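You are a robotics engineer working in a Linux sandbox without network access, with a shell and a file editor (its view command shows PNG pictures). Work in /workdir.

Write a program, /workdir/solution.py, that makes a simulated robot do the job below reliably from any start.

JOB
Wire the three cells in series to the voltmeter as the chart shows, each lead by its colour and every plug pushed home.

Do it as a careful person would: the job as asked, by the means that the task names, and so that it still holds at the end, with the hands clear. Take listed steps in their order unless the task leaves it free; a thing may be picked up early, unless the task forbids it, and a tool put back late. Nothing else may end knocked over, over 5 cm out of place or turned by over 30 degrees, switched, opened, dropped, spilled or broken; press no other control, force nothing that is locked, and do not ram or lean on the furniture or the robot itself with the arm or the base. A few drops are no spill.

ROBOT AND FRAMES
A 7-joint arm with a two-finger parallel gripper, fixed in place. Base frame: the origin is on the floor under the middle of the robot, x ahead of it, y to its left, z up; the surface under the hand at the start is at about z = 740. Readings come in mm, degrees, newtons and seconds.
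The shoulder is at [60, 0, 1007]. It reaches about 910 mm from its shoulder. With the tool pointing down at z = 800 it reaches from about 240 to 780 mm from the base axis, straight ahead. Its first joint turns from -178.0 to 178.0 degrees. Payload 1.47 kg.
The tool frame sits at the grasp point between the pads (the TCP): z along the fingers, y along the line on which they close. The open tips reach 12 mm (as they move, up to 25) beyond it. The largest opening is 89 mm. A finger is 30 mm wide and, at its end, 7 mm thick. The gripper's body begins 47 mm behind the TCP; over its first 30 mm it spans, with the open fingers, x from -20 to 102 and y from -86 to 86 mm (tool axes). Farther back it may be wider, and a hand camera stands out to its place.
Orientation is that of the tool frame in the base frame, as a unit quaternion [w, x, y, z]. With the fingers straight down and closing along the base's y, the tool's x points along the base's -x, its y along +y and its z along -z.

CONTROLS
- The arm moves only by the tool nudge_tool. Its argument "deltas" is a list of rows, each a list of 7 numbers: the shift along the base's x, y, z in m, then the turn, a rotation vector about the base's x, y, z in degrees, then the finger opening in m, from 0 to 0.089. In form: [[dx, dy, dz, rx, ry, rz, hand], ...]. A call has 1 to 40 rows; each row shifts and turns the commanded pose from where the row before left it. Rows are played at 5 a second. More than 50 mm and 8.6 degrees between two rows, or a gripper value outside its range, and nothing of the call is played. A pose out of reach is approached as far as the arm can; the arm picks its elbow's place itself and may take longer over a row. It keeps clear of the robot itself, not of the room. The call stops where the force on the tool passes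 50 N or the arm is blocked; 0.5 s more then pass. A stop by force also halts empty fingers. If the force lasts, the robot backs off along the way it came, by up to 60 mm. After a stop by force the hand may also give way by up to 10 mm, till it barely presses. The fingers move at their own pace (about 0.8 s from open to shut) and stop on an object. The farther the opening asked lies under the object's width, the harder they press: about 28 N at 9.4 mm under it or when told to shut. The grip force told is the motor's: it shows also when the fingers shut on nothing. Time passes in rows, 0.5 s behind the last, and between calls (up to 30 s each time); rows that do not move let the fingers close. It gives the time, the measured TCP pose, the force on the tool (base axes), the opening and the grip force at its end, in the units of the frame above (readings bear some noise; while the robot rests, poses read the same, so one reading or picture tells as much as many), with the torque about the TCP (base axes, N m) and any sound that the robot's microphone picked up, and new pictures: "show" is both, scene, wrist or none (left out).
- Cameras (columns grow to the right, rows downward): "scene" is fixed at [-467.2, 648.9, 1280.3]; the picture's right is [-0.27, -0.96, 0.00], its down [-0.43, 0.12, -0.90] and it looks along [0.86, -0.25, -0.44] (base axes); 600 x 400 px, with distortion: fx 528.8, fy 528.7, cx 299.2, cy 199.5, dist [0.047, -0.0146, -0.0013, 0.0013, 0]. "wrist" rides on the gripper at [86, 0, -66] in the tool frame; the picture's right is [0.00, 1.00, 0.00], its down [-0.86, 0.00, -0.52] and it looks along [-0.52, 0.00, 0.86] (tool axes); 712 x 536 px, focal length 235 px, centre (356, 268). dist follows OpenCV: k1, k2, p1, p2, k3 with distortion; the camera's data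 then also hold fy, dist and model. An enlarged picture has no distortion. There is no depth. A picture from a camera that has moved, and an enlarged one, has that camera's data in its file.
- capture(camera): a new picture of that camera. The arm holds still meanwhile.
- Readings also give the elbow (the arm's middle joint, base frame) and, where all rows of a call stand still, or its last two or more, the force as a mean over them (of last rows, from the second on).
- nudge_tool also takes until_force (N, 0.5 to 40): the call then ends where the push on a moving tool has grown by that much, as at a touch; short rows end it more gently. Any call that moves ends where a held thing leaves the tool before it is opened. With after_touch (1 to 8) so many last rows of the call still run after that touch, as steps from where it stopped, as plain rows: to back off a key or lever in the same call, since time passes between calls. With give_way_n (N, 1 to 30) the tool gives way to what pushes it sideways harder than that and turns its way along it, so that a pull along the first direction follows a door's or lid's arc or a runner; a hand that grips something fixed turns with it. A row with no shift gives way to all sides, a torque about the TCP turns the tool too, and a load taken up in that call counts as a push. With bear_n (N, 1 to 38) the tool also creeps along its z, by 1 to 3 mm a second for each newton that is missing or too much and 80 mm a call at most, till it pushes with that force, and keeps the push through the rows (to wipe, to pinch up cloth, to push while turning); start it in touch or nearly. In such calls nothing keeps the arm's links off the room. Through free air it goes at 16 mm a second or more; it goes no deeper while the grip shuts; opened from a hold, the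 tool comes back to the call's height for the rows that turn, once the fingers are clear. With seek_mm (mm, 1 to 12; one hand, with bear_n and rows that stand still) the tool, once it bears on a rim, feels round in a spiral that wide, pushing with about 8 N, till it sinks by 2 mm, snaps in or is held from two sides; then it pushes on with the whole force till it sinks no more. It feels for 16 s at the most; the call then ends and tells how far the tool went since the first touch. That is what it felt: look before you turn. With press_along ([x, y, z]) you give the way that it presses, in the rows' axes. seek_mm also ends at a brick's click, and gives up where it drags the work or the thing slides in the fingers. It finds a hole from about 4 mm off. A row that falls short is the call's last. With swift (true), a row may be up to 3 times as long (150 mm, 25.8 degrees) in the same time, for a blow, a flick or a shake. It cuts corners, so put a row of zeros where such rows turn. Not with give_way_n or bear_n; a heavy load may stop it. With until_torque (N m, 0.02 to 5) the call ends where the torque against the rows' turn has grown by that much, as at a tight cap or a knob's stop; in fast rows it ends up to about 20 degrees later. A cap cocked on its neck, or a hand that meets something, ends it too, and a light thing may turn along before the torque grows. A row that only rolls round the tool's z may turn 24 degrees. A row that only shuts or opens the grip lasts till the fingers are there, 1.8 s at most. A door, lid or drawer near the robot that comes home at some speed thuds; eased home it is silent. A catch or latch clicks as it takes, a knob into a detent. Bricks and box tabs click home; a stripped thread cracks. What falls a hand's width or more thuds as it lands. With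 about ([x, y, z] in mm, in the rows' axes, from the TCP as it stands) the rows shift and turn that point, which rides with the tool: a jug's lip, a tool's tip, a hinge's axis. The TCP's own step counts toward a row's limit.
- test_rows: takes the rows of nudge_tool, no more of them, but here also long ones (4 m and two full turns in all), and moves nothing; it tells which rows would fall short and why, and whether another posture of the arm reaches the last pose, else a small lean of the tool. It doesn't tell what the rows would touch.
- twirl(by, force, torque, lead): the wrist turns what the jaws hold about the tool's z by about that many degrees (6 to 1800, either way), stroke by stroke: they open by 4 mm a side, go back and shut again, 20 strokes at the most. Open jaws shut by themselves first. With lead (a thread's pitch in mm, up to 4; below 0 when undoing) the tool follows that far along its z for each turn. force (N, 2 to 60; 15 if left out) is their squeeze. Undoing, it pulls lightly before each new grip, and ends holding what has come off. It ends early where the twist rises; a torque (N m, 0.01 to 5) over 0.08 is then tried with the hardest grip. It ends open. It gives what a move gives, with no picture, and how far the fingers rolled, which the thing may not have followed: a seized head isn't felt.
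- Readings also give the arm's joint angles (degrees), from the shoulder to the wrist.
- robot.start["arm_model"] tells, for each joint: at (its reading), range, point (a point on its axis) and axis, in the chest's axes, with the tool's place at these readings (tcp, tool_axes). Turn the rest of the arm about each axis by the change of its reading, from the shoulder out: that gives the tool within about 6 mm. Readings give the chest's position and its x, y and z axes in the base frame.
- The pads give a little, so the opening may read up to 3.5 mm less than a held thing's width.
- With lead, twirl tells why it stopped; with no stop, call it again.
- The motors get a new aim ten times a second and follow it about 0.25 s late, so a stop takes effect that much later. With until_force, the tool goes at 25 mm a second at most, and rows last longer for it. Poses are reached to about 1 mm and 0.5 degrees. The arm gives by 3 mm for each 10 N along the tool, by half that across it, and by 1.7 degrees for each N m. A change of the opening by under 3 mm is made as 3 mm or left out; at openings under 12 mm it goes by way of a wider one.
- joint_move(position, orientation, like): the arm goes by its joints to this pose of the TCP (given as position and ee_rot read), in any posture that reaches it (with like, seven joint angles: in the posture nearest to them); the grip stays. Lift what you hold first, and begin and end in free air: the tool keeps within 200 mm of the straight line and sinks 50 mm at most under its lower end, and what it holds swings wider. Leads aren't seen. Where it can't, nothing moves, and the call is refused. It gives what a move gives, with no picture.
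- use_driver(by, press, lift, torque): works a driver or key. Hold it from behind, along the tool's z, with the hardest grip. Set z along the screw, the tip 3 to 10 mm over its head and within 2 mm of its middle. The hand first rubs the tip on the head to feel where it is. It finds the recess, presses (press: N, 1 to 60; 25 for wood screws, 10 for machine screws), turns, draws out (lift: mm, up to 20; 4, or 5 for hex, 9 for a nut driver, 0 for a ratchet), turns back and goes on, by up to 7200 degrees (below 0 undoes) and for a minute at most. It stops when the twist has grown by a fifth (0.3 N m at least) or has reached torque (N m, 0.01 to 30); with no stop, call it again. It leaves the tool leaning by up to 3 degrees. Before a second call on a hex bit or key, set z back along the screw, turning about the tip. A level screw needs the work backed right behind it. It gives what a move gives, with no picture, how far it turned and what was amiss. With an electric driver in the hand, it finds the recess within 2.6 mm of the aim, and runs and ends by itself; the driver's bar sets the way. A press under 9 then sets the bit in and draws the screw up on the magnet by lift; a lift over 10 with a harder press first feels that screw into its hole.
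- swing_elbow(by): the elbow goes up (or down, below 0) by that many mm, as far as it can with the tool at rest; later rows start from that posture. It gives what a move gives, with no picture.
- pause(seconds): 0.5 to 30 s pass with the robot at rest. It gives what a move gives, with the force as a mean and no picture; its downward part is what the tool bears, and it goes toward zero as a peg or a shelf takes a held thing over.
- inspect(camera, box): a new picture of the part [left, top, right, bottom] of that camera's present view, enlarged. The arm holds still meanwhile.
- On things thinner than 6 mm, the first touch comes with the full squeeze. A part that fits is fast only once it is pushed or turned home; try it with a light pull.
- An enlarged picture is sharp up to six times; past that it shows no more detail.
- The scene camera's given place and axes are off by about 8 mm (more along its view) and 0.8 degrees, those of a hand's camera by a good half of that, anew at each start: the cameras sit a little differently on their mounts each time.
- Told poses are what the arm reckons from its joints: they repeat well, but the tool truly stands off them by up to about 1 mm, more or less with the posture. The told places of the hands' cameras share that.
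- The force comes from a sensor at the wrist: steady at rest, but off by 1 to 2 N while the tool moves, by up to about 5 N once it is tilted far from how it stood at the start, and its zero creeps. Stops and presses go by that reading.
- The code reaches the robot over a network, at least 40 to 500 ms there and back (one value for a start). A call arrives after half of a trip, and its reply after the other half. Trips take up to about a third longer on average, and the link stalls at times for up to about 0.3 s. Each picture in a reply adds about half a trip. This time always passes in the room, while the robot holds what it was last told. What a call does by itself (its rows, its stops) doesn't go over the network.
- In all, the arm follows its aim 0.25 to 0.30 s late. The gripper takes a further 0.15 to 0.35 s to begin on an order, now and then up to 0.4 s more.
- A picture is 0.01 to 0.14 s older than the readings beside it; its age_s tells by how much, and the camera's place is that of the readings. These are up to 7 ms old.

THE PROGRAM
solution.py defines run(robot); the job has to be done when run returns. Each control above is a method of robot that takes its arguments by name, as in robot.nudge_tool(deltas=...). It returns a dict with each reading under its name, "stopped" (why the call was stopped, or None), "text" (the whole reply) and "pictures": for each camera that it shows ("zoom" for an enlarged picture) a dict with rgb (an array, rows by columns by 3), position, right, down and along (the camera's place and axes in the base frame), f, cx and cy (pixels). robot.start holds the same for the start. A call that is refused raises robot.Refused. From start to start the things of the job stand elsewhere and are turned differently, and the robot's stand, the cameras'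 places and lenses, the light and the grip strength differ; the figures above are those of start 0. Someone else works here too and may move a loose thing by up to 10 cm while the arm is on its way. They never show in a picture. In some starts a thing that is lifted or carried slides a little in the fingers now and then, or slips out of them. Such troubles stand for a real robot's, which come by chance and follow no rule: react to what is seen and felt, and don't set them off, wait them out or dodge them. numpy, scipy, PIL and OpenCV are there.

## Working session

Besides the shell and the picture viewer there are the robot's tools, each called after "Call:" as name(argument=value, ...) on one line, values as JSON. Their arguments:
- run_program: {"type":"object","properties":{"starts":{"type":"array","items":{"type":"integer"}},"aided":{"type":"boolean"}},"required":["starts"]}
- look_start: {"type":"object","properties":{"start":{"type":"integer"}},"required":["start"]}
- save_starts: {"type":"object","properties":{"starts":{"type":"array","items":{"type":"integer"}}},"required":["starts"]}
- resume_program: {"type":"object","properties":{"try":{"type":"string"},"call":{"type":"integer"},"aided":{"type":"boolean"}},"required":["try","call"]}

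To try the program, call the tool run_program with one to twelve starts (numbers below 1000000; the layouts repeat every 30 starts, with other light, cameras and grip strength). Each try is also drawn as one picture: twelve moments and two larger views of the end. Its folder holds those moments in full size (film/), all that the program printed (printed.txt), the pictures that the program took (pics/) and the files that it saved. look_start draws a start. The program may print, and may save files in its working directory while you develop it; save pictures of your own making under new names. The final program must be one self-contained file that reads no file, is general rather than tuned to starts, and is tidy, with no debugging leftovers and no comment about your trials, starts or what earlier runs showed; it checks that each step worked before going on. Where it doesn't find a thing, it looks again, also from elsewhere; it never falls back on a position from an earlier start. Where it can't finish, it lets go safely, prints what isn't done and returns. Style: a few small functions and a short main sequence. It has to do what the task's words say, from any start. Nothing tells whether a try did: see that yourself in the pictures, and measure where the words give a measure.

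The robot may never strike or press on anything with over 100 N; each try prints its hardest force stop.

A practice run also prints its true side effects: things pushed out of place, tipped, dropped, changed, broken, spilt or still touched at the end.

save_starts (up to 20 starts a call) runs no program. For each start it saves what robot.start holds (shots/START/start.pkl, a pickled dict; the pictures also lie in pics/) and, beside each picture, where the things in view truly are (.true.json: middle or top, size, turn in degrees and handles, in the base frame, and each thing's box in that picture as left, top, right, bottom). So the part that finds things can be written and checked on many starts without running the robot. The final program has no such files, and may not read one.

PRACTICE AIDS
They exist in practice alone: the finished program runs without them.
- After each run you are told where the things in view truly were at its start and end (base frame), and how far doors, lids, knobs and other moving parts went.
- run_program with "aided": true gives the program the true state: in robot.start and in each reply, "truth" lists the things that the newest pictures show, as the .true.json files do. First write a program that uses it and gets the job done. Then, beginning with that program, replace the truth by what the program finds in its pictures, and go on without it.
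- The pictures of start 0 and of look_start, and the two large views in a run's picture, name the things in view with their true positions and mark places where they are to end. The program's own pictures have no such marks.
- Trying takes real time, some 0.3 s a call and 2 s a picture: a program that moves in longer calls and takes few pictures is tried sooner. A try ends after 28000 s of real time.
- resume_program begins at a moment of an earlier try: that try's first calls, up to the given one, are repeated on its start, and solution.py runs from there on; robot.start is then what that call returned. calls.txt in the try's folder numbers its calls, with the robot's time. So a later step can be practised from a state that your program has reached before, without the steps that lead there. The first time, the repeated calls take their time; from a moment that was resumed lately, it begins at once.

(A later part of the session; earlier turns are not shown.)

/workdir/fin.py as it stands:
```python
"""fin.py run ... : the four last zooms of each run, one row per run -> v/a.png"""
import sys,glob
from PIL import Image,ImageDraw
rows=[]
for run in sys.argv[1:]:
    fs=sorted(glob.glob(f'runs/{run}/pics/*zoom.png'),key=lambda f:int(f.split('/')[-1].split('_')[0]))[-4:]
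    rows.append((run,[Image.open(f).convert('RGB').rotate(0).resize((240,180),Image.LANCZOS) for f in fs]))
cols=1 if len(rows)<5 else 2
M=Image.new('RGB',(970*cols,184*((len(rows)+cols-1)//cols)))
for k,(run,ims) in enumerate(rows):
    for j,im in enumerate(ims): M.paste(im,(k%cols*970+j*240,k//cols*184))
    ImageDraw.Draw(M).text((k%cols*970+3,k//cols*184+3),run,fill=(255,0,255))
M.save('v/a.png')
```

View /workdir/v/a.png

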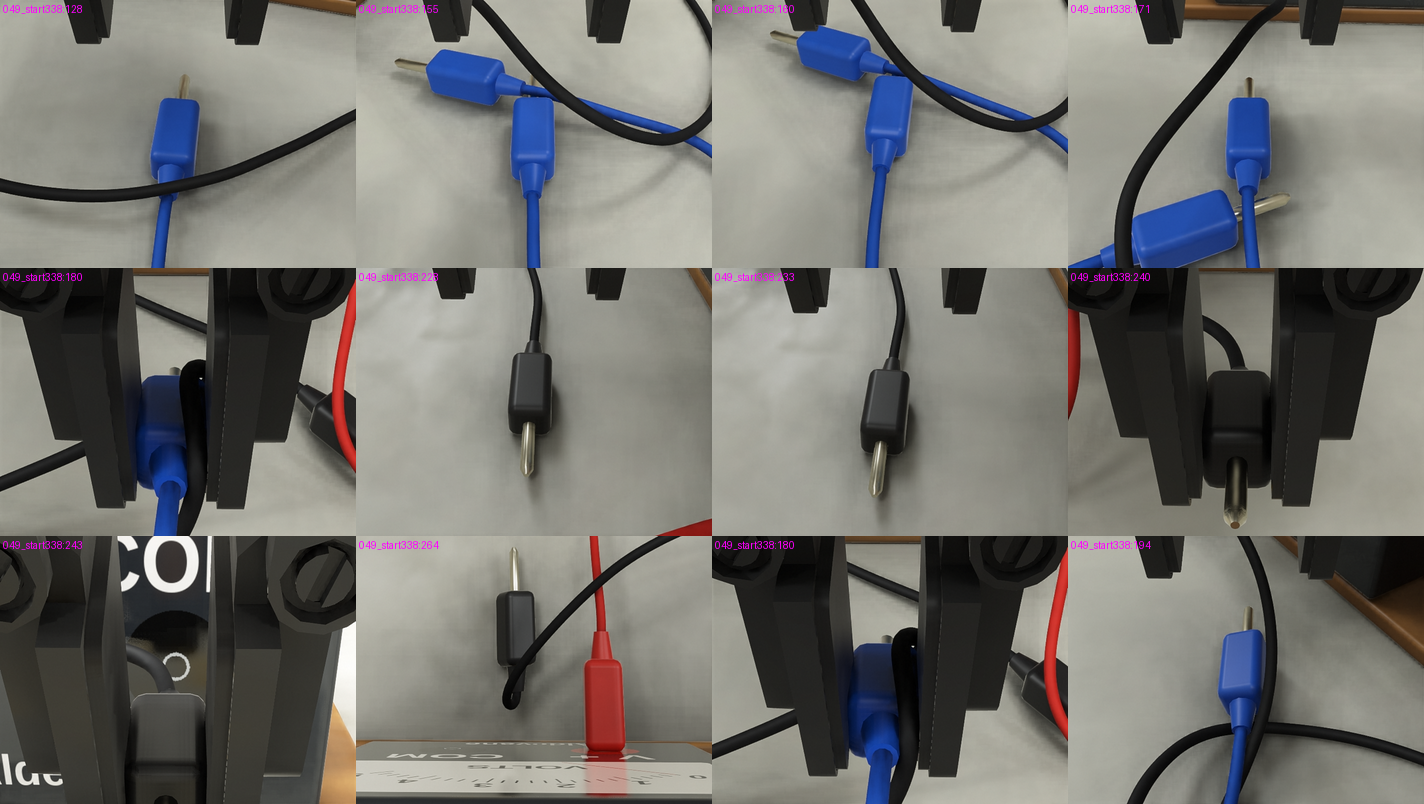

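```bash
cd /workdir && cp solution.py old/final_049.py && rm -rf old/src_049 && cp -r src old/src_049 && wc -l solution.py src/*.py && python3 fin.py 049_start329 049_start330 049_start340 2>&1 | tail -40
```

```text
  1206 solution.py
    99 src/a_core.py
    38 src/b_board.py
   148 src/c_arm.py
    99 src/d_cal.py
    80 src/e_plug.py
   167 src/f_survey.py
   241 src/g_plan.py
   357 src/h_work.py
   107 src/z_dev.py
  2542 total
```

```bash
cd /workdir && cat src/a_core.py src/e_plug.py src/f_survey.py
```

```text
"""Wires three cells in series to a voltmeter with four banana leads. Lengths in mm, angles in degrees."""
from collections import namedtuple
from itertools import product

import cv2
import numpy as np
from scipy.ndimage import gaussian_filter1d
from scipy.optimize import least_squares, minimize
from scipy.spatial.transform import Rotation
from scipy.stats import siegelslopes

UP = np.array([0.0, 0.0, 1.0])
BENCH = 740.0
SOCKET_Z = BENCH + 46
# Distance of each socket along the board from the first, as the chart orders them.
SOCKETS = {"Zn1": 0, "Cu1": 54, "Zn2": 140, "Cu2": 194, "Zn3": 280, "Cu3": 334, "V+": 435, "COM": 489}
# The chart's leads in the order of work: the short ones from right to left, then the long one round them all.
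CHART = {"red": ("Cu3", "V+"), "blue": ("Cu2", "Zn3"), "yellow": ("Cu1", "Zn2"), "black": ("Zn1", "COM")}
SHORT = ("red", "blue", "yellow")
TILT = 15.0  # the fingers lean forward so that the hand's body stays off the meter
HIGH = 270.0  # height of the tool at which the arm may swing over everything
OPEN = 26.0

Pose = namedtuple("Pose", "place yaw tilt")


def heading(yaw):
    return np.array([np.cos(np.radians(yaw)), np.sin(np.radians(yaw)), 0.0])


def wrap(angle):
    return (angle + 180) % 360 - 180


def tool_axes(yaw, tilt):
    """Fingers down and leaning forward by tilt, the camera behind them."""
    return Rotation.from_euler("ZY", [yaw, 180 - tilt], degrees=True).as_matrix()


class Board:
    """The row of sockets: u runs along it to the right, v into its face, h up from the bench."""

    def __init__(self, x, y, yaw):
        self.origin, self.yaw = np.array([x, y, BENCH]), yaw
        self.axes = np.array([heading(yaw - 90), heading(yaw), UP])

    def world(self, points):
        return self.origin + np.asarray(points, float) @ self.axes

    def local(self, points):
        return (np.asarray(points, float) - self.origin) @ self.axes.T

    def socket(self, name):
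        return self.world([SOCKETS[name], 0, SOCKET_Z - BENCH])

    def grid(self, u_range, v_range, h):
        return self.world(np.stack(np.meshgrid(np.arange(*u_range), np.arange(*v_range), h), -1)[:, :, 0])

    def pose(self, u, v, h, turn=0.0, tilt=TILT):
        return Pose(self.world([u, v, h]), self.yaw + turn, tilt)


class View:
    """A wrist picture with its camera; mount is the camera's turn and shift on its bracket."""

    def __init__(self, picture, mount=np.zeros(6)):
        self.picture = picture
        told = np.array([picture["right"], picture["down"], picture["along"]], float)
        self.axes = Rotation.from_rotvec(mount[:3], degrees=True).as_matrix() @ told
        self.eye = np.array(picture["position"], float) + mount[3:] @ told
        self.f, self.centre = picture["f"], np.array([picture["cx"], picture["cy"]]) - 0.5

    def pixels(self, points):
        q = (np.asarray(points, float) - self.eye) @ self.axes.T
        return self.centre + self.f * q[..., :2] / np.maximum(q[..., 2:], 1e-3)

    def shows(self, points):
        at = self.pixels(points)
        return bool(np.all((at >= 0) & (at < self.picture["rgb"].shape[1::-1])))

    def rays(self, pixels):
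        q = (np.asarray(pixels, float) - self.centre) / self.f
        return q @ self.axes[:2] + self.axes[2]

    def on_level(self, pixels, z):
        rays = self.rays(pixels)
        return self.eye + rays * (z - self.eye[2]) / rays[..., 2:]

    def sample(self, image, points, outside=0):
        """The image's values at a grid of places."""
        at = np.clip(self.pixels(points), -1e4, 1e4).astype(np.float32)
        return cv2.remap(image, at, None, cv2.INTER_LINEAR, borderValue=(outside,) * 3)

    def balanced(self):
        """The picture with the bench as white (1, 1, 1)."""
        rgb = self.picture["rgb"].astype(np.float32)
        value = rgb.max(2)
        pale = (value > np.percentile(value, 75)) & (value - rgb.min(2) < 0.35 * value)
        return rgb / np.median(rgb[pale], 0).astype(np.float32)


# ---- Seeing plugs and cords ----

# A plug along its own axis, from its middle: relief -27.5 to -17.5, body to 9.5, pin to 27.5.
TIP, SHOULDER_AT, BACK, TAIL = 27.5, 9.5, -17.5, -27.5
BODY = np.array([(x, y, z) for x in (BACK + 2, SHOULDER_AT - 2) for y in (-5, 5) for z in (-5, 5)])
HUES = {"red": (-20, 12), "yellow": (36, 65), "blue": (205, 250)}


class Plug:
    def __init__(self, colour, middle, yaw, roll=0.0):
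        self.colour, self.middle, self.yaw, self.roll = colour, np.array(middle), yaw, roll
        self.axes = Rotation.from_euler("ZX", [yaw, roll], degrees=True).as_matrix().T
        self.fit, self.sight, self.socket = 0.0, None, None
        self.pitch = 0.0  # how far its pin pointed up in the fingers, where that was too far to seat it

    def world(self, points):
        return self.middle + np.asarray(points, float) @ self.axes


def colour_map(rgb, colour, dark=0.6):
    """How much each pixel looks like a lead of that colour, from 0 to 1; black begins under the value dark."""
    hue, saturation, value = cv2.split(cv2.cvtColor(cv2.GaussianBlur(rgb, (0, 0), 0.6), cv2.COLOR_RGB2HSV))
    if colour == "black":
        return np.clip((dark - value) / 0.2, 0, 1) * np.clip((0.16 - saturation * value) / 0.06, 0, 1)
    low, high = HUES[colour]
    return np.clip((saturation - 0.15) / 0.4, 0, 1) * ((hue - low) % 360 < high - low) * np.clip(value / 0.15, 0, 1)


def outline(view, plug, count=48):
    """Pixels round the silhouette of the plug's body, their outward normals and the pixels per mm."""
    scale = view.f / ((plug.middle - view.eye) @ view.axes[2])
    corners = view.pixels(plug.world(BODY))
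    turn = np.linspace(0, 2 * np.pi, 24, endpoint=False)
    rounded = corners[:, None] + 2 * scale * np.stack([np.cos(turn), np.sin(turn)], 1)
    hull = rounded.reshape(-1, 2)[cv2.convexHull(rounded.reshape(-1, 2).astype(np.float32), returnPoints=False)[:, 0]]
    sides = np.roll(hull, -1, 0) - hull
    ends = np.cumsum(np.linalg.norm(sides, axis=1))
    along = np.linspace(0, ends[-1], count, endpoint=False)
    i = np.searchsorted(ends, along, side="right")
    sides = sides[i] / np.linalg.norm(sides[i], axis=1, keepdims=True)
    return np.roll(hull, -1, 0)[i] - sides * (ends[i] - along)[:, None], sides[:, ::-1] * [1, -1], scale


def values(image, pixels):
    return cv2.remap(image, np.clip(pixels, -1e4, 1e4).reshape(1, -1, 2).astype(np.float32), None,
                     cv2.INTER_LINEAR).reshape(pixels.shape[:-1])


def likeness(view, shade, plug):
    """How well a colour map shows the plug: body filled, edge clear, relief at the tail and none at the pin."""
    edge, normal, scale = outline(view, plug)
    steps = np.array([0.5, 1.5, 3.0])[:, None, None] * scale * normal
    body = values(shade, edge - steps).mean() - values(shade, edge + steps).mean()
    tail = values(shade, view.pixels(plug.world([(x, 0, 0) for x in (-24, -27, -30, -34)]))).mean()
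    pin = values(shade, view.pixels(plug.world([(x, 0, 0) for x in (22, 25, 29, 32)]))).mean()
    return 0.8 * body + 0.2 * (tail - pin)


def fit_lying(sight, colour, place, roll):
    """The best pose of a plug that lies on the bench, on a face or on an edge, with its body near the place."""
    view, shade = sight.view, sight.shades[colour]

    def plug(x):
        return Plug(colour, np.array([x[0], x[1], BENCH + 7 / heading(roll)[0]]) + 4 * heading(x[2]), x[2], roll)

    def refine(guesses):
        x = np.array(max(guesses, key=lambda x: likeness(view, shade, plug(x))))
        return minimize(lambda x: -likeness(view, shade, plug(x)), x, method="Nelder-Mead",
                        options={"initial_simplex": x + np.vstack([np.zeros(3), np.diag([2, 2, 8])]),
                                 "xatol": 0.15, "fatol": 1e-3})

    rough = refine([[*place[:2], yaw] for yaw in range(0, 360, 15)]).x
    best = refine([rough + ahead * heading(rough[2]) + [0, 0, flip] for ahead in range(-12, 13) for flip in (0, 180)])
    found = plug(best.x)
    found.fit, found.sight = -best.fun, sight
    return found


# Boxes on the bench as (u, v, h) ranges: base plate, meter, cell stands and jars.
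SOLIDS = [((-51, 546), (-3, 200), (0, 8)), ((402, 522), (0, 100), (0, 158))] \
    + [((u - 25, u + 79), (0, 100), (0, 76)) for u in (0, 140, 280)] \
    + [((u - 12, u + 79), (12, 90), (0, 180)) for u in (0, 140, 280)]
BENCH_EDGE, BENCH_ENDS = -274, (-375, 810)

Scene = namedtuple("Scene", "loose seated sights")


def solids(seated):
    return np.array(SOLIDS + [((SOCKETS[s] - 8, SOCKETS[s] + 8), (-38, 0), (38, 54)) for s in seated], float)


class Sight:
    """What a view shows on the bench: a map for each colour, without the fingers, the apparatus and the floor."""

    def __init__(self, view, board, seated, dark=0.7):
        rgb = view.balanced()
        pixels = np.stack(np.meshgrid(np.arange(1, rgb.shape[1], 3), np.arange(1, rgb.shape[0], 3)), -1)
        across, down = np.moveaxis((pixels - view.centre) / view.f, -1, 0)
        eye, rays = board.local(view.eye), view.rays(pixels) @ board.axes.T
        free = (down < 0.075) | ((abs(across) > 0.2 + 0.9 * down) & (down < 0.7))
        free &= eye[1] - rays[..., 1] * eye[2] / rays[..., 2] > BENCH_EDGE
        for box in solids(seated) + [-2, 2]:
            ends = (box - eye[:, None]) / rays[..., None]
            free &= np.maximum(ends.min(-1).max(-1), 0) > ends.max(-1).min(-1)
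        free = cv2.resize(free.astype(np.float32), rgb.shape[1::-1])
        around = np.ones((int(15 * view.f / eye[2]) * 2 + 1,) * 2)
        light = np.maximum(cv2.morphologyEx(cv2.blur(rgb.max(2), (3, 3)), cv2.MORPH_CLOSE, around), 0.2)
        self.view, self.shades = view, {colour: colour_map(rgb, colour) * free for colour in SHORT}
        self.shades["black"] = colour_map(rgb / light[..., None], "black", dark) * free

    def shade(self, colour, points):
        return values(self.shades[colour], self.view.pixels(points))

    def others(self, colour, points):
        return np.max([self.shade(other, points) for other in CHART if other != colour], 0)

    def plugs(self, colour, grid, rolls=(0,)):
        """The plugs of a colour that lie on a 1 mm grid of places."""
        mask = self.view.sample(self.shades[colour], grid) > 0.45
        depth = cv2.GaussianBlur(cv2.distanceTransform(mask.astype(np.uint8), cv2.DIST_L2, 5), (0, 0), 3)
        depth[cv2.dilate((depth > 15).astype(np.uint8), np.ones((61, 61))) > 0] = 0
        found = []
        for _ in range(6):
            peak = np.unravel_index(np.argmax(depth), depth.shape)
            if depth[peak] < 2.8:
                break
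            depth[np.linalg.norm(grid - grid[peak], axis=2) < 17] = 0
            found.append(max((fit_lying(self, colour, grid[peak], roll) for roll in rolls), key=lambda plug: plug.fit))
        return [plug for plug in found if plug.fit > 0.45]


class Overview(Sight):
    """Several sights laid over each other."""

    def __init__(self, sights):
        self.sights = sights

    def shade(self, colour, points):
        return np.max([sight.shade(colour, points) for sight in self.sights], 0)


def trace(plug, reach):
    """Follows the cord from the plug: for each 8 mm of its length the place and the direction back to the plug."""
    point, yaw, turns = plug.world([TAIL, 0, -5]), plug.yaw, np.arange(-36, 37, 3)
    for length in range(8, reach, 8):
        rays = np.array([point - np.arange(4, 22, 2)[:, None] * heading(yaw + turn) for turn in turns])
        seen = np.sqrt(plug.sight.shade(plug.colour, rays).mean(1)) - abs(turns) / 250
        if seen.max() < 0.12 and length > 60:
            return
        yaw += turns[np.argmax(seen)]
        point = point - 8 * heading(yaw) - np.clip(point[2] - BENCH - 2, 0, 4) * UP
        yield length, point, yaw


def plugged(board, colour, socket):
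    plug = Plug(colour, board.socket(socket) - SHOULDER_AT * board.axes[1], board.yaw)
    plug.socket = socket
    return plug


def far_end(board, sights, colour, mate, socket):
    """A stand-in for a plug that isn't seen: it lies where the cord from its seated mate passes out of sight."""
    plug = plugged(board, colour, mate)
    plug.sight = Overview(sights)
    *_, (_, point, yaw) = trace(plug, 300 if colour in SHORT else 1100)
    end = Plug(colour, point + 5 * UP, yaw + 180)
    end.sight, end.socket = plug.sight, socket
    return end


def look_from(arm, board, u, v=-96, turn=180, tilt=0):
    """Goes high over the bench; turned round, the camera stands straight above the row of sockets."""
    arm.rise()
    return arm.swing(board.pose(u, v, HIGH + 15, turn, tilt), 1 if turn or u > 200 else -1)


def loose_plugs(board, found, seated):
    """The best of the plugs found, each with its socket: left goes to left, so that no lead is crossed."""
    loose = []
    for colour, ends in CHART.items():
        sockets, best = [name for name in ends if name not in seated], []
        for plug in sorted(found, key=lambda plug: -plug.fit):
            if plug.colour == colour and all(np.linalg.norm(other.middle - plug.middle) > 19 for other in best):
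                best.append(plug)
        best = sorted(best[:len(sockets)], key=lambda plug: board.local(plug.middle)[0])
        if len(best) == 1:
            sockets.sort(key=lambda name: np.linalg.norm(board.socket(name) - best[0].middle))
        for plug, name in zip(best, sockets):
            plug.socket = name
            loose.append(plug)
    return loose


def survey(arm, board, seated, sure):
    """Looks over the bench from both ends, and from more places till each loose plug fits better than sure."""
    ends = sorted([(0,), (510,)], key=lambda end: abs(end[0] - board.local(arm.pose.place)[0]))
    found, sights = [], []
    for station in (*ends, (600, -60, 180, -20), (250,), (-100, -60, 180, -20), (400, -96, 0), (100, -96, 0)):
        look_from(arm, board, *station)
        sights.append(Sight(arm.look(), board, seated))
        grid = board.grid(np.clip([station[0] - 300, station[0] + 300], *BENCH_ENDS), (BENCH_EDGE, 170), 7)
        found += [plug for colour in CHART for plug in sights[-1].plugs(colour, grid)]
        loose = loose_plugs(board, found, seated)
        if len(sights) > 1 and sum(plug.fit > sure for plug in loose) + len(seated) == len(SOCKETS):
            break
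    lost = [(colour, mate, socket) for colour, ends in CHART.items() for mate, socket in (ends, ends[::-1])
            if mate in seated and socket not in seated | {plug.socket for plug in loose}]
    filled = see_gaps(arm, board) if lost else {}
    loose += [far_end(board, sights, colour, mate, socket) for colour, mate, socket in lost if socket not in filled]
    dev_survey(board, loose, found, sights)  #DEV
    return Scene(loose, seated, sights)


def excess(lengths):
    """By how much each plug stands out beyond the line that the plugs make."""
    along = [SOCKETS[name] for name in lengths]
    slope = np.clip(siegelslopes([*lengths.values()], along)[0], -0.006, 0.006) if len(along) > 4 else 0
    beyond = {name: length - SHOULDER_AT + BACK - slope * (SOCKETS[name] - 245) for name, length in lengths.items()}
    usual = np.clip(np.median([0, *beyond.values()]), -4, 4)
    return {name: length - usual for name, length in beyond.items()}


def standing_out(view, board, colour, name):
    """How far from the face the body of a plug of that colour ends, seen from above the socket; None without one."""
    across, out = np.meshgrid(np.arange(-14, 14, 0.25), np.arange(12, 55, 0.25))
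    points = board.world(np.stack([SOCKETS[name] + across, -out, np.full(out.shape, 52)], -1))
    shown = np.float32(view.sample(colour_map(view.balanced(), colour, 0.55), points) > 0.5)
    bands = cv2.blur(cv2.morphologyEx(shown, cv2.MORPH_CLOSE, np.ones((1, 13))), (5, 1))  # closed over highlights
    flanks = np.minimum(bands[:, 6:62], bands[:, 50:106])  # 11 mm apart, for each place of the plug's middle
    body = max(np.cumsum(flanks - 0.5, 0).T, key=np.max)
    dev("GAP", name, out[np.argmax(body), 0] - 27, body.max())  #DEV
    return out[np.argmax(body), 0] if body.max() > 12 and np.argmax(body) < len(body) - 8 else None


def see_gaps(arm, board):
    """For each socket with a plug of the right colour in it: how much farther that stands out than the others."""
    lengths, names = {}, list(SOCKETS)
    for pair in zip(names[::2], names[1::2]):
        middle = np.mean([SOCKETS[name] for name in pair])
        look_from(arm, board, middle, -105)
        view = arm.zoom(board.world([middle, -25, 50]), 45)
        lengths.update({name: standing_out(view, board, colour, name)
                        for colour in CHART for name in CHART[colour] if name in pair})
    gaps = excess({name: length for name, length in lengths.items() if length})
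    return {name: gap for name, gap in gaps.items() if gap > -2.5}  # what ends any nearer lies on the bench below
```

```bash
cd /workdir && cat src/g_plan.py
```

```text
# ---- Choosing the next grip ----

# Points on the outside of the hand in the tool frame, from slices given as (least x, most x, half width, z).
HAND = np.array([(x, y, z) for low, high, half, z in [
    (-15, 15, 20, 26), (-15, 15, 24, 8), (-15, 15, 30, -8), (-15, 15, 37, -22), (-18, 18, 54, -40),
    (-20, 110, 54, -64), (-38, 110, 54, -80), (-60, 110, 54, -92), (-60, 110, 54, -135)]
    for x in np.linspace(low, high, 7) for y in np.linspace(-half, half, 9)])
HELD = np.array([17.0, 0, -23.5])  # a held plug's middle from the tool: ahead, left, up
LEVEL = tool_axes(0, TILT)  # turns the tool's frame into that of a held plug
HANG = 355.0  # height of the tool at which a short lead hangs free
DANGLE = 48.0  # how far behind the tool it then hangs
# The way (v, h, tilt) that sets its hanging plug down and tips it over with the pin toward the board.
LANDING = ((-50, 350, 35), (-54, 328, 35), (-128, 292, 25), (-183, 235, 15), (-200, 170, 5))

Grip = namedtuple("Grip", "plug pose flip cord cost")  # cord: how far behind the plug's middle its cord is taken
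Task = namedtuple("Task", "cost grip side seats")  # a plug that isn't seated is laid in a better place


def clearance(board, seated, pose):
    """Least distance between the hand and the apparatus on the way down to a pose."""
    points = board.local(pose.place + HAND @ tool_axes(pose.yaw, pose.tilt).T)
    points = (points + np.arange(0, 70, 12)[:, None, None] * UP).reshape(-1, 1, 3)
    boxes = solids(seated)
    return np.maximum(boxes[..., 0] - points, points - boxes[..., 1]).max(2).min()


def clutter(sight, colour, pose):
    """How much of other leads lies where the fingertips come down; a cord right across counts about 1."""
    ahead, left = np.meshgrid(np.arange(-14, 28, 2), np.arange(-24, 25, 2))
    points = pose.place + ahead[..., None] * heading(pose.yaw) + left[..., None] * heading(pose.yaw + 90)
    points[..., 2] = BENCH + 3
    return sight.others(colour, points).sum() / 40


def holding(board, middle, yaw, flip=0, tilt=TILT):
    """The tool's pose that holds a plug with this middle and yaw: from its cord's side or, flipped, from its pin's."""
    place = middle - 4 * heading(yaw) - tool_axes(yaw + flip, tilt) @ ((HELD - [4, 0, 0]) @ LEVEL)
    return Pose(place, board.yaw + wrap(yaw + flip - board.yaw), tilt)


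def crossing(plug, along, aside, up):
    """Over how many mm of a stretch along the plug another lead shows at these offsets."""
    return plug.sight.others(plug.colour, plug.world(list(product(range(*along), aside, [up])))).sum() / len(aside)


def pinned(plug):
    """Whether another lead crosses the plug's pin."""
    return crossing(plug, (12, 28), (-4, 4), 1) > 1.5


def covered(plug, pose):
    """Whether another lead lies on the plug so that the fingers would take it too."""
    on_body = crossing(plug, (-33, 8), (-1, 0, 1), 4) > 2
    return on_body or (pinned(plug) and clutter(plug.sight, plug.colour, pose) > 0.9)


def buried(plug):
    """Whether the cord passes under the first lead that it meets: lifted by this end, it may wind round that one."""
    way = np.array([[point + back * heading(yaw) + aside * heading(yaw + 90) for aside in range(-8, 9, 2)]
                    for _, point, yaw in trace(plug, 200) for back in (6, 4, 2, 0)])
    met = plug.sight.others(plug.colour, way) > 0.55
    under = met[:, 4] & (plug.sight.shade(plug.colour, way[:, 3:6]).max(1) < 0.25)
    return under[np.argmax(met.any(1)):][:18].any()


def shelter(board, place, sockets):
    """How much the cords from these sockets hang over a place: 1 within the loop of a short lead."""
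    u, v, _ = board.local(place)
    spans = [(SOCKETS[name], SOCKETS[name], 0.4) for name in sockets]
    spans += [(SOCKETS[a], SOCKETS[b], 1) for a, b in map(CHART.get, SHORT) if {a, b} <= sockets]
    across = max((most * np.clip(2 + min(u - left, right - u) / 20, 0, 1) for left, right, most in spans), default=0)
    return across * np.clip((v + 170) / 35, 0, 1)


def body_grip(board, seated, plug, flip, tried):
    """The grip on a plug's body. If it last sat pitched in the fingers, they now lean half as far that way."""
    pitch = 0 if flip else sum(old.plug.pitch for old in tried if old.plug.socket == plug.socket)
    pose = holding(board, plug.middle, plug.yaw, flip, TILT + np.clip(pitch / 2, -10, 4))
    room = clearance(board, seated, pose)
    cost = clutter(plug.sight, plug.colour, pose) + crossing(plug, (-20, 9), (-3, 0, 3), 8) + 4 * max(0.7 - plug.fit, 0)
    cost += max(16 - room, 0) + 8 * shelter(board, plug.middle, seated) ** 2
    return Grip(plug, pose, flip, 0, cost if room > 3 else np.inf)


def cord_grips(board, seated, plug):
    """The best grips along the cord behind a plug, by which the plug can be drawn out."""
    grips = []
    for (length, point, yaw), askew in product(trace(plug, 170 if plug.colour in SHORT else 420), (0, -20, 20)):
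        turn = (yaw + askew - board.yaw + 90) % 180 - 90
        pose = Pose(point - 2 * heading(board.yaw + turn) + 25.5 * UP, board.yaw + turn, 4.0)
        if length >= 24 and clearance(board, seated, pose) > 10 and board.local(point)[1] > BENCH_EDGE + 25:
            cost = 2 * clutter(plug.sight, plug.colour, pose) + 14 * shelter(board, point, seated) ** 2
            grips.append(Grip(plug, pose, 0, length - TAIL, cost + length / 150 + abs(askew) / 40))
    return sorted(grips, key=lambda grip: grip.cost)[:10:2]


def strain_cost(arm, pose, side):
    strain = arm.posture(pose, side)[1]
    return strain ** 2 if strain < 1.5 else np.inf


def waiting(colour, seated):
    """The pairs of sockets that are still to be wired before this lead."""
    return [set(CHART[other]) for other in list(CHART)[:list(CHART).index(colour)] if set(CHART[other]) - seated]


def in_the_way(board, colour, place, seated):
    """How much a plug of that colour at the place would hinder the leads that come before it, from 0 to 1."""
    return shelter(board, place + 100 * board.axes[1], set().union(*waiting(colour, seated)))


def home(board, socket):
    return holding(board, board.socket(socket) - SHOULDER_AT * board.axes[1], board.yaw)


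def hangs(grip, seated):
    """Whether the grip can lift a whole lead off the bench and go on to a socket."""
    return grip.plug.colour in SHORT and not (grip.cord or grip.flip) and seated.isdisjoint(CHART[grip.plug.colour])


def hanging(arm, board, side, u, v, h, tilt, turn=0.0):
    """The tool's pose at a height from which a held lead hangs over a place."""
    pose = arm.eased(board.pose(u, v, h, turn, tilt), side)
    return shifted(pose, DANGLE * heading(pose.yaw))


def slack(arm, pose, side):
    """The pose turned by the few degrees that closing jaws take up, if that keeps the wrist off its stop."""
    return arm.eased(pose, side, 172, 7)


def taking(arm, grip, side, tried):
    """What speaks against a grip with the wrist wound to that side."""
    if np.isinf(grip.cost):
        return np.inf
    again = sum(np.linalg.norm(old.pose.place - grip.pose.place) < 20
                for old in tried if bool(old.cord) == bool(grip.cord) and old.plug.colour == grip.plug.colour)
    return grip.cost + 2.5 * again + strain_cost(arm, slack(arm, grip.pose, side), side)


def seating(arm, board, grip, side, seated):
    """The cost of going on from a grip to its socket, and the side to which the wrist is wound there."""
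    twist = 0 if hangs(grip, seated) else 2 if grip.plug.colour in SHORT else 0.7
    goal = home(board, grip.plug.socket)
    return min((min(strain_cost(arm, goal, then), 3) + twist * (then != side), then) for then in (-1, 1))


def drawing(arm, board, plug, seated, tried):
    """The ways to draw a plug out by its cord."""
    return [Task(taking(arm, grip, side, tried), grip, side, False)
            for grip in cord_grips(board, seated, plug) for side in (-1, 1)]


def unplugging(arm, board, colour, seated, tried):
    """The ways to begin a half wired short lead afresh from its seated plug."""
    sockets = seated.intersection(CHART[colour]) if colour in SHORT else ()
    grips = [Grip(plugged(board, colour, name), home(board, name), 0, 0, 0) for name in sockets]
    return [Task(taking(arm, grip, side, tried), grip, side, True) for grip in grips for side in (-1, 1)]


def blocking(board, plug, scene, whole):
    """Whether the plug, or what is lifted with it, lies where an earlier lead will hang that isn't yet begun."""
    ends = [end for end in scene.loose if end is plug or (whole and end.colour == plug.colour)]
    places = [end.middle for end in ends]
    if plug.colour not in SHORT:
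        places += [point - 90 * board.axes[1] for _, point, _ in trace(plug, 170)]
    begun = any(pair & scene.seated for pair in waiting(plug.colour, scene.seated))
    return not begun and any(in_the_way(board, plug.colour, place, scene.seated) > 0.3 for place in places)


def tasks_for(arm, board, plug, scene, tried):
    """The ways to get on with a plug. Leads go in turn, but one that blocks an earlier one goes first."""
    seated = scene.seated
    grip, flipped = (body_grip(board, seated, plug, flip, tried) for flip in (0, 180))
    whole = hangs(grip, seated)
    blocks = blocking(board, plug, scene, whole) and sum(old.plug.colour == plug.colour for old in tried) < 3
    tasks = [Task(taking(arm, grip, side, tried) + seating(arm, board, grip, side, seated)[0], grip, side,
                  not (whole and blocks)) for side in (-1, 1)]
    if min(task.cost for task in tasks) > 3:
        tasks += [Task(4 + taking(arm, flipped, side, tried), flipped, side, False) for side in (-1, 1)]
        tasks += [task._replace(cost=5 + task.cost) for task in drawing(arm, board, plug, seated, tried)]
        tasks += [task._replace(cost=7 + task.cost) for task in unplugging(arm, board, plug.colour, seated, tried)]
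    rank = (-6 if blocks else 12 * len(waiting(plug.colour, seated))) + 1.5 * (whole and buried(plug))
    return [task._replace(cost=rank + task.cost) for task in tasks]


def cheapest(tasks):
    return min((task for task in tasks if np.isfinite(task.cost)), key=lambda task: task.cost, default=None)


def spot_cost(board, colour, middle, yaw, scene):
    """What speaks against laying a plug there: it should be easy to take again and in no other lead's way."""
    pose = holding(board, middle, yaw)
    cost = max(20 - clearance(board, scene.seated, pose), 0)
    cost += max(clutter(sight, colour, pose) for sight in scene.sights)
    cost += 6 * shelter(board, middle, scene.seated) + 6 * in_the_way(board, colour, middle, scene.seated)
    cost += max(BENCH_EDGE + 60 - board.local(middle)[1], 0) / 10
    others = [(np.linalg.norm(other.middle - middle), other.colour) for other in scene.loose if other.colour != colour]
    return cost + sum(np.interp(distance, (40, 130 if other in SHORT else 70), (5, 0)) for distance, other in others)


def parking(arm, board, plug, scene):
    """For a short lead that is in the way: the u for its other plug and the pose that lays the held one."""
    def park(u):
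        middles = board.world([(u, -85, 7), (u + width, -90, 7)])
        pose = holding(board, middles[1], board.yaw)
        side = arm.easier_side(pose)
        cost = sum(spot_cost(board, plug.colour, middle, board.yaw, scene) for middle in middles)
        cost += sum(min(strain_cost(arm, p, side), 20) for p in (pose, hanging(arm, board, side, u, *LANDING[0])))
        return cost + np.linalg.norm(pose.place - arm.pose.place) / 800, u, pose

    width = 90 if plug.socket == CHART[plug.colour][1] else -90
    return min(map(park, range(-260 - width // 2, 760 - width // 2, 20)), key=lambda spot: spot[0])[1:]


def free_spot(arm, board, grip, side, scene):
    """The tool's pose that lays the held plug, or draws it by its cord, to where it is easy to take again."""
    def lay(u, v):
        middle = board.world([u, v, 7])
        if grip.cord:
            pose = grip.pose._replace(place=board.world([u, v - 50, 29]))
            away = (plug.middle - pose.place) * [1, 1, 0]
            middle = plug.middle - away * max(1 - grip.cord / np.linalg.norm(away), 0)
            yaw = np.degrees(np.arctan2(away[1], away[0]))
        else:
            pose = holding(board, middle, board.yaw, grip.flip)._replace(yaw=board.yaw + grip.flip * side)
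            pose = arm.eased(pose, side, 165)
            yaw = pose.yaw - grip.flip
        cost = spot_cost(board, plug.colour, middle, yaw, scene) + min(strain_cost(arm, pose, side), 20)
        cost += max(20 - clearance(board, scene.seated, pose), 0) + 3 * (np.linalg.norm(plug.middle - middle) < 30)
        cost += np.linalg.norm(pose.place - arm.pose.place) / 400 + abs(u - SOCKETS[plug.socket]) / 600
        for name in scene.seated & set(CHART[plug.colour]):
            cost += max(np.linalg.norm(pose.place - board.socket(name)) + 0.7 * grip.cord - tether, 0)
            cost += 3 * ((u - SOCKETS[name]) * (SOCKETS[plug.socket] - SOCKETS[name]) < 0)
        return cost, pose

    plug = grip.plug
    tether = 215 if plug.colour in SHORT else 780
    return min((lay(u, v) for u in range(-160, 750, 20) for v in (-90, -140, -190)), key=lambda spot: spot[0])[1]
```

```bash
cd /workdir && cat src/h_work.py
```

```text
# ---- Taking, carrying and seating the plugs ----

HOVER = 60.0
SNAG = 7.0  # pull in N at which a carried lead counts as caught
ROUNDS = 40  # grips that are tried before giving up


def set_back(board, pose, v):
    """The pose moved away from the board as far as v, if it is nearer."""
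    return shifted(pose, min(v - board.local(pose.place)[1], 0) * board.axes[1])


def holds_plug(arm):
    return arm.hand == 0 and 11 < arm.reply["opening"] < 21.5


def come_over(arm, board, pose, side):
    """Comes down to hover over a pose; the wrist is wound to its last degrees only down there."""
    hover = shifted(pose, HOVER * UP)
    easy = arm.eased(set_back(board, hover, -70), side)
    return arm.swing(aloft(easy), side) and arm.go(easy, hover, step=25)


def find_again(view, board, plug, seated):
    """The plug as a close view shows it, or None. If black fits badly, the grey of a sheen is let in too."""
    near, (u, v, _) = [], board.local(plug.middle)
    for dark in (0.5, 0.7):
        sight = Sight(view, board, seated, dark)
        near += sight.plugs(plug.colour, board.grid((u - 35, u + 35), (v - 35, v + 35), 7), (0, 45))
        if plug.colour in SHORT or any(other.fit > 0.7 for other in near):
            break
    return max(near, key=lambda other: other.fit - np.linalg.norm(other.middle - plug.middle) / 100, default=None)


def see_lying(arm, board, grip, seated):
    """Looks closely at the plug under the hovering hand and follows it.

    Gives its grip as seen there, at an endless cost if it can't be taken from here, or None if it is gone.
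    """
    plug = grip.plug
    for _ in range(3):
        seen = find_again(arm.zoom(plug.middle, 45), board, plug, seated)
        if seen is None or seen.fit < 0.55:
            return None
        dev_hover(plug, seen)  #DEV
        pose = holding(board, seen.middle, seen.yaw, grip.flip, grip.pose.tilt)
        pose = pose._replace(yaw=arm.pose.yaw + wrap(pose.yaw - arm.pose.yaw))
        if abs(pose.yaw - arm.pose.yaw) > 40 or clearance(board, seated, pose) < 1:
            return grip._replace(plug=seen, cost=np.inf)
        if np.linalg.norm(seen.middle - plug.middle) < 8 and abs(wrap(seen.yaw - plug.yaw)) < 12:
            over_cords = 2.5 * UP * (clutter(seen.sight, plug.colour, pose) > 0.3)
            return grip._replace(plug=seen, pose=shifted(pose, over_cords))
        arm.go(shifted(pose, HOVER * UP))
        plug = seen
    return None


def close_on(arm, pose):
    """Comes down to the pose and shuts the fingers, unless they meet something on the way."""
    if arm.go(shifted(pose, 30 * UP), step=15, until_force=5):
        arm.go(pose, step=4, until_force=3)
    if np.linalg.norm(arm.pose.place - pose.place) < 5:
        arm.grip(0)
    dev("grip", arm.reply["opening"], arm.reply["wrist_force"], arm.measured()[0] - pose.place)  #DEV


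def unplug(arm, board, grip, seated):
    """Pulls a seated plug out again and tells whether it came."""
    close_on(arm, grip.pose)
    if holds_plug(arm) and arm.shift(-50 * board.axes[1], step=2, until_force=35) and holds_plug(arm):
        seated.remove(grip.plug.socket)
        dev("unplugged", arm.reply["opening"], extra(arm.reply))  #DEV
        return True
    arm.grip(OPEN)
    return False


def second_thoughts(arm, board, planned, seen, scene, tried):
    """The ways to go on if the close look speaks against the planned grip."""
    if np.isinf(seen.cost):
        seen.plug.socket, seen.plug.sight = planned.plug.socket, planned.plug.sight
        return tasks_for(arm, board, seen.plug, scene, tried) if planned.plug in scene.loose else []
    if covered(seen.plug, seen.pose) and sum(bool(old.cord) for old in tried) < 5:
        return drawing(arm, board, planned.plug, scene.seated, tried)
    return []


def take(arm, board, task, scene, tried):
    """Takes hold of the plug, or of its cord if another lead lies on it. Gives the task that is begun, or None."""
    grip = task.grip
    tried.append(grip)
    if not come_over(arm, board, slack(arm, grip.pose, task.side), task.side):
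        return None
    if grip.plug.socket in scene.seated:
        return task if unplug(arm, board, grip, scene.seated) else None
    if grip.cord:
        close_on(arm, grip.pose)
        return task if arm.reply["opening"] < 6 else None
    seen = see_lying(arm, board, grip, scene.seated)
    instead = seen and cheapest(second_thoughts(arm, board, grip, seen, scene, tried))
    dev_task(board, instead)  #DEV
    if instead and arm.rise():
        return take(arm, board, instead, scene, tried)
    if instead or not seen or np.isinf(seen.cost):
        return None
    close_on(arm, slack(arm, seen.pose, task.side))
    if holds_plug(arm) and pinned(seen.plug):
        arm.shift(5 * UP - 22 * heading(seen.plug.yaw), step=8, until_force=SNAG)
    return task if holds_plug(arm) else None


def carry(arm, *poses):
    """Brings what is held through the poses; stops where the lead is caught or leaves the fingers."""
    return arm.go(*poses, step=12, until_force=SNAG)


def spread(arm, board, u, side):
    """Lifts the held short lead till it hangs free of all others and lands its other plug in front of u."""
    since = board.local(arm.pose.place - DANGLE * heading(arm.pose.yaw))[0], arm.pose.yaw - board.yaw
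    way = [hanging(arm, board, side, along, -130, HANG, TILT, turn) for along, turn in np.linspace(since, (u, 0), 10)]
    way = [drawn_in(pose) for pose in way] + [hanging(arm, board, side, u, *step) for step in LANDING]
    dev("SPREAD", u, side)  #DEV
    return carry(arm, shifted(arm.pose, HOVER * UP), *way)


def lay_down(arm, pose):
    """Puts what is held down at the pose and tells whether it got there."""
    dev("LAY", _D["board"].local(pose.place), pose.yaw - _D["board"].yaw)  #DEV
    if not carry(arm, shifted(pose, np.clip(arm.pose.place[2] - pose.place[2], 15, HOVER) * UP)):
        return False
    arm.go(shifted(pose, 10 * UP), pose, step=8, until_force=4)
    return True


def let_go(arm):
    """Opens the fingers, near the bench if they hold a plug, and lifts them clear of the cords."""
    if holds_plug(arm) and arm.pose.place[2] > BENCH + 40:
        arm.shift((BENCH + 31 - arm.pose.place[2]) * UP, step=8, until_force=3)
    if arm.hand != OPEN:
        arm.grip(OPEN)
    for pull in (SNAG, 15, 30):
        if arm.rise(step=12, until_force=pull):
            break
        if arm.reply["stopped"]:
            arm.shift(-30 * UP, step=8, until_force=4)
            arm.grip(OPEN + 14)
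            arm.grip(OPEN)
        else:
            arm.shift(-70 * heading(arm.bearing(arm.pose.place)), step=12, until_force=pull)


def find_pin(sample, edge):
    """The side offset and top of the pin's round end where it shows over the body's edge, and how well it fits."""
    turn = np.radians(np.arange(0, 181, 10))
    normals = np.vstack([np.stack([np.cos(turn), np.sin(turn)], 1), [(1, 0), (-1, 0)] * 2])
    rim = 1.9 * normals - [0, 1.9] - np.outer([0] * len(turn) + [0.4, 0.4, 0.8, 0.8], [0, 1])
    tops = np.array(list(product(np.arange(-3, 3.1, 0.1), edge + np.arange(1, 6, 0.1))))
    inside, outside = (sample(tops[:, None] + rim + way * normals) for way in (-0.25, 0.25))
    step = np.minimum(np.abs(inside - outside).max(2) / (outside.mean(2) + 0.01), 0.15) / 0.15
    shown = tops[:, None, 1] + rim[:, 1] > edge + 0.4
    fit = (step * shown).sum(1) / (shown.sum(1) + 4)
    return *tops[np.argmax(fit)], fit.max()


def see_held(arm, colour, reach):
    """The tip in the tool frame and the pitch of the held plug, which stands out by reach; None if it isn't there."""
    view = arm.zoom(arm.pose.place + (HELD + [8, 0, 0]) @ LEVEL @ arm.axes.T, 30)
    tcp, axes = arm.measured()
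    frame, tip = LEVEL @ axes.T, HELD + [TIP + reach, 0, 0]
    origin, rgb = tcp + tip @ frame, view.balanced()
    across_view = np.array([frame[1], np.cross(origin - view.eye, frame[1]) / np.linalg.norm(origin - view.eye)])
    grid = np.stack(np.meshgrid(np.arange(-5, 5.1, 0.2), np.arange(-14, 14, 0.1)), -1)
    filled = np.cumsum(view.sample(colour_map(rgb, colour), origin + grid @ across_view) - 0.5, 0)
    row = int(np.percentile(filled.argmax(0), 35))
    edge = grid[row, 0, 1]
    aside, top, fit = find_pin(lambda places: view.sample(rgb, origin + places @ across_view), edge)
    ahead, _, up = frame @ across_view[1]
    pitch = 3.6 * (top - edge - 3.3) - np.degrees(np.arcsin(ahead)) + 23.5 + 0.45 * top
    if arm.reply["opening"] > 17:
        aside, top, fit, pitch = 0, edge + 3.4, 1, 0
    dev_held(arm, view, colour, edge, top - edge, filled[row].mean(), reach, aside, fit, pitch)  #DEV
    if fit < 0.45:
        pitch = -12  # the pin points so far down that the body hides it
    return ((tip + [0, aside, (top - 1.3) / up]) @ LEVEL, pitch) if filled[row].mean() > 8 else None


def see_hole(arm, board, name):
    """The socket's hole as seen from just before it, or None. Its rim stands out a little, and so shows too low."""
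    view = arm.zoom(board.socket(name), 25)
    pale = view.picture["rgb"].min(2).astype(np.float32)
    template = rings([2.2, 2.6, 3.1, 3.5], [0, 1, 1, 0.45], 4, 8)
    (du, dh), fit = best_match(face_patch(view, pale, board, name, 10, 8), template, 8)
    dev("hole", name, du, dh, fit)  #DEV
    return board.socket(name) + du * board.axes[0] + (dh + 0.6) * UP if fit > 0.45 else None


def push(arm, board):
    """Pushes the held plug in and tells whether it snapped home."""
    arm.shift(32 * board.axes[1], step=2, until_force=22)
    dev("push 22", board.local(arm.measured()[0]), arm.reply["wrist_force"] @ board.axes.T, "snap" in arm.reply["text"])  #DEV
    return "snap" in arm.reply["text"]


def push_home(arm, board):
    """Tells whether the plug went home. One that binds is let go, so that it straightens, and pushed again."""
    if push(arm, board):
        return True
    arm.grip(OPEN)
    arm.grip(0)
    return holds_plug(arm) and push(arm, board)


def line_up(arm, board, plug, side, reach):
    """Brings the held plug's pin before its socket. Gives the pin's tip in the tool frame, or None."""
    there = carry(arm, arm.eased(board.pose(SOCKETS[plug.socket], -135, 92, 0, -5), side, 168))
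    held = there and holds_plug(arm) and see_held(arm, plug.colour, reach)
    if not held:
        return None
    tip, pitch = held
    if not -11 < pitch < 7:
        plug.pitch = pitch
        return None
    tilt = TILT - min(pitch, 4) * (abs(pitch) > 2.5)
    place = board.socket(plug.socket) - 18 * board.axes[1] - tool_axes(board.yaw, tilt) @ tip
    return tip if carry(arm, Pose(place, board.yaw, tilt)) else None


def seat(arm, board, plug, side):
    """Pushes the held plug home in its socket and lets go of it; else keeps it in front of the socket."""
    inward, reach = board.axes[1], 0.0

    def to_go(hole):
        tcp, axes = arm.measured()
        return hole - tcp - axes @ tip

    for higher in (0, 0.8, -0.8, 1.8):
        tip = line_up(arm, board, plug, side, reach)
        if tip is None:
            return False
        hole = see_hole(arm, board, plug.socket)
        if hole is None:
            continue
        arm.shift(to_go(hole) - 6 * inward + higher * UP, step=5, until_force=5)
        dev("aim", to_go(hole) @ board.axes.T)  #DEV
        if "dev_scan" in globals() and not reach: dev_scan(arm, board, to_go, hole)  #DEV
        arm.shift((to_go(hole) @ inward + 12) * inward, step=2, until_force=10)
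        depth = -to_go(hole) @ inward
        dev("poke", to_go(hole) @ board.axes.T, arm.reply["wrist_force"] @ board.axes.T)  #DEV
        if depth > 4.5 and holds_plug(arm) and ("snap" in arm.reply["text"] or push_home(arm, board)):
            arm.grip(OPEN)
            return True
        if depth < 4.5:
            reach = np.clip(reach - depth, -3, 10)
        arm.shift((to_go(hole) @ inward - 12) * inward, step=4)
    return False


def mend(arm, board, socket, gap):
    """Feels for a plug that stands out of its socket by the gap and pushes it home. Tells whether there was one."""
    pose = shifted(home(board, socket), -gap * board.axes[1])
    if come_over(arm, board, pose, arm.easier_side(pose)):
        close_on(arm, pose)
    taken = holds_plug(arm)
    if taken:
        push(arm, board)
        dev("again", socket, board.local(arm.measured()[0]), "snap" in arm.reply["text"])  #DEV
        arm.grip(OPEN)
    let_go(arm)
    return taken


def stuck(arm, board, socket):
    """Whether a plug that has left the fingers sticks in its socket; if so, it is pushed home."""
    let_go(arm)
    gaps = see_gaps(arm, board)
    return socket in gaps and mend(arm, board, socket, gaps[socket])


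def lift_out(arm, board, grip, side):
    """Lifts what is held and brings it away from the board; a wide turn is made well clear of the apparatus."""
    lifted = shifted(arm.pose, (15 if grip.cord else HOVER) * UP)
    turn = lifted.yaw - board.yaw
    if grip.cord or (abs(turn) < 70 and not grip.flip):
        return carry(arm, lifted, set_back(board, lifted, -75))
    clear = set_back(board, lifted, -165)
    return carry(arm, lifted, clear, clear._replace(yaw=board.yaw + (grip.flip * side or 45 * np.sign(turn))))


def bring(arm, board, task, scene):
    """Seats the plug that was just taken or else lays it down again. Tells whether it is seated."""
    grip, side, spot = task.grip, task.side, None
    u = sum(SOCKETS[name] for name in CHART[grip.plug.colour] if name != grip.plug.socket)
    if task.seats:
        side = seating(arm, board, grip, side, scene.seated)[1]
    elif hangs(grip, scene.seated):
        u, spot = parking(arm, board, grip.plug, scene)
        side = arm.easier_side(spot)
    arm.pose = origin = arm.pose._replace(yaw=arm.pose.yaw + 180 * (side - task.side))
    dev("bring", "side", side)  #DEV
    free = spread(arm, board, u, side) if hangs(grip, scene.seated) else lift_out(arm, board, grip, side)
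    if free and task.seats and seat(arm, board, grip.plug, side):
        return True
    if not (grip.cord or holds_plug(arm)):
        return task.seats and stuck(arm, board, grip.plug.socket)
    if arm.reply["stopped"] or not lay_down(arm, spot or free_spot(arm, board, grip, side, scene)):
        lay_down(arm, origin)
    return False


# ---- The job ----

def work(arm, board, seated, tried):
    """Seats one more plug, or lays one where it is easier to seat. Tells whether there was anything to try."""
    for sure in (0.55, 1):
        scene = survey(arm, board, seated, sure)
        tasks = [task for plug in scene.loose for task in tasks_for(arm, board, plug, scene, tried)]
        dev_tasks(board, tasks)  #DEV
        dev_task(board, cheapest(tasks))  #DEV
        if cheapest(tasks):
            task = take(arm, board, cheapest(tasks), scene, tried)
            if task and bring(arm, board, task, scene):
                seated.add(task.grip.plug.socket)
            let_go(arm)
            return True
    return False


def wire(arm, board):
    """Seats the plugs, looks each one over and mends what is amiss. Gives the sockets that aren't done."""
    seated, tried = set(), []
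    for passes_left in (3, 2, 1, 0):
        while len(seated) < len(SOCKETS) and len(tried) < ROUNDS and work(arm, board, seated, tried):
            pass
        gaps = see_gaps(arm, board)
        print("rounds", len(tried), *(f"{gap:.1f}" for gap in gaps.values()))  #DEV
        amiss = [name for name in SOCKETS if gaps.get(name, np.inf) > 1.5]
        if not passes_left or (seated == set(gaps) and seated.isdisjoint(amiss)):
            return amiss
        seated = {name for name in SOCKETS if name in seated | set(gaps)
                  and (name not in amiss or mend(arm, board, name, gaps.get(name, 0)))}


def run(robot):
    robot = dev_robot(robot)  #DEV
    arm = Arm(robot)
    try:
        board = find_board(arm)
        if board is None:
            print("Not done: the cells and the meter weren't found, so no lead is plugged in.")
            return
        amiss = wire(arm, board)
        print("Not done: no plug is home in " + ", ".join(amiss) + "." if amiss else "All eight plugs are home.")
    except robot.Refused as refusal:
        print("Not done: the wiring broke off unchecked, as a move was refused:", refusal)
        let_go(arm)
```

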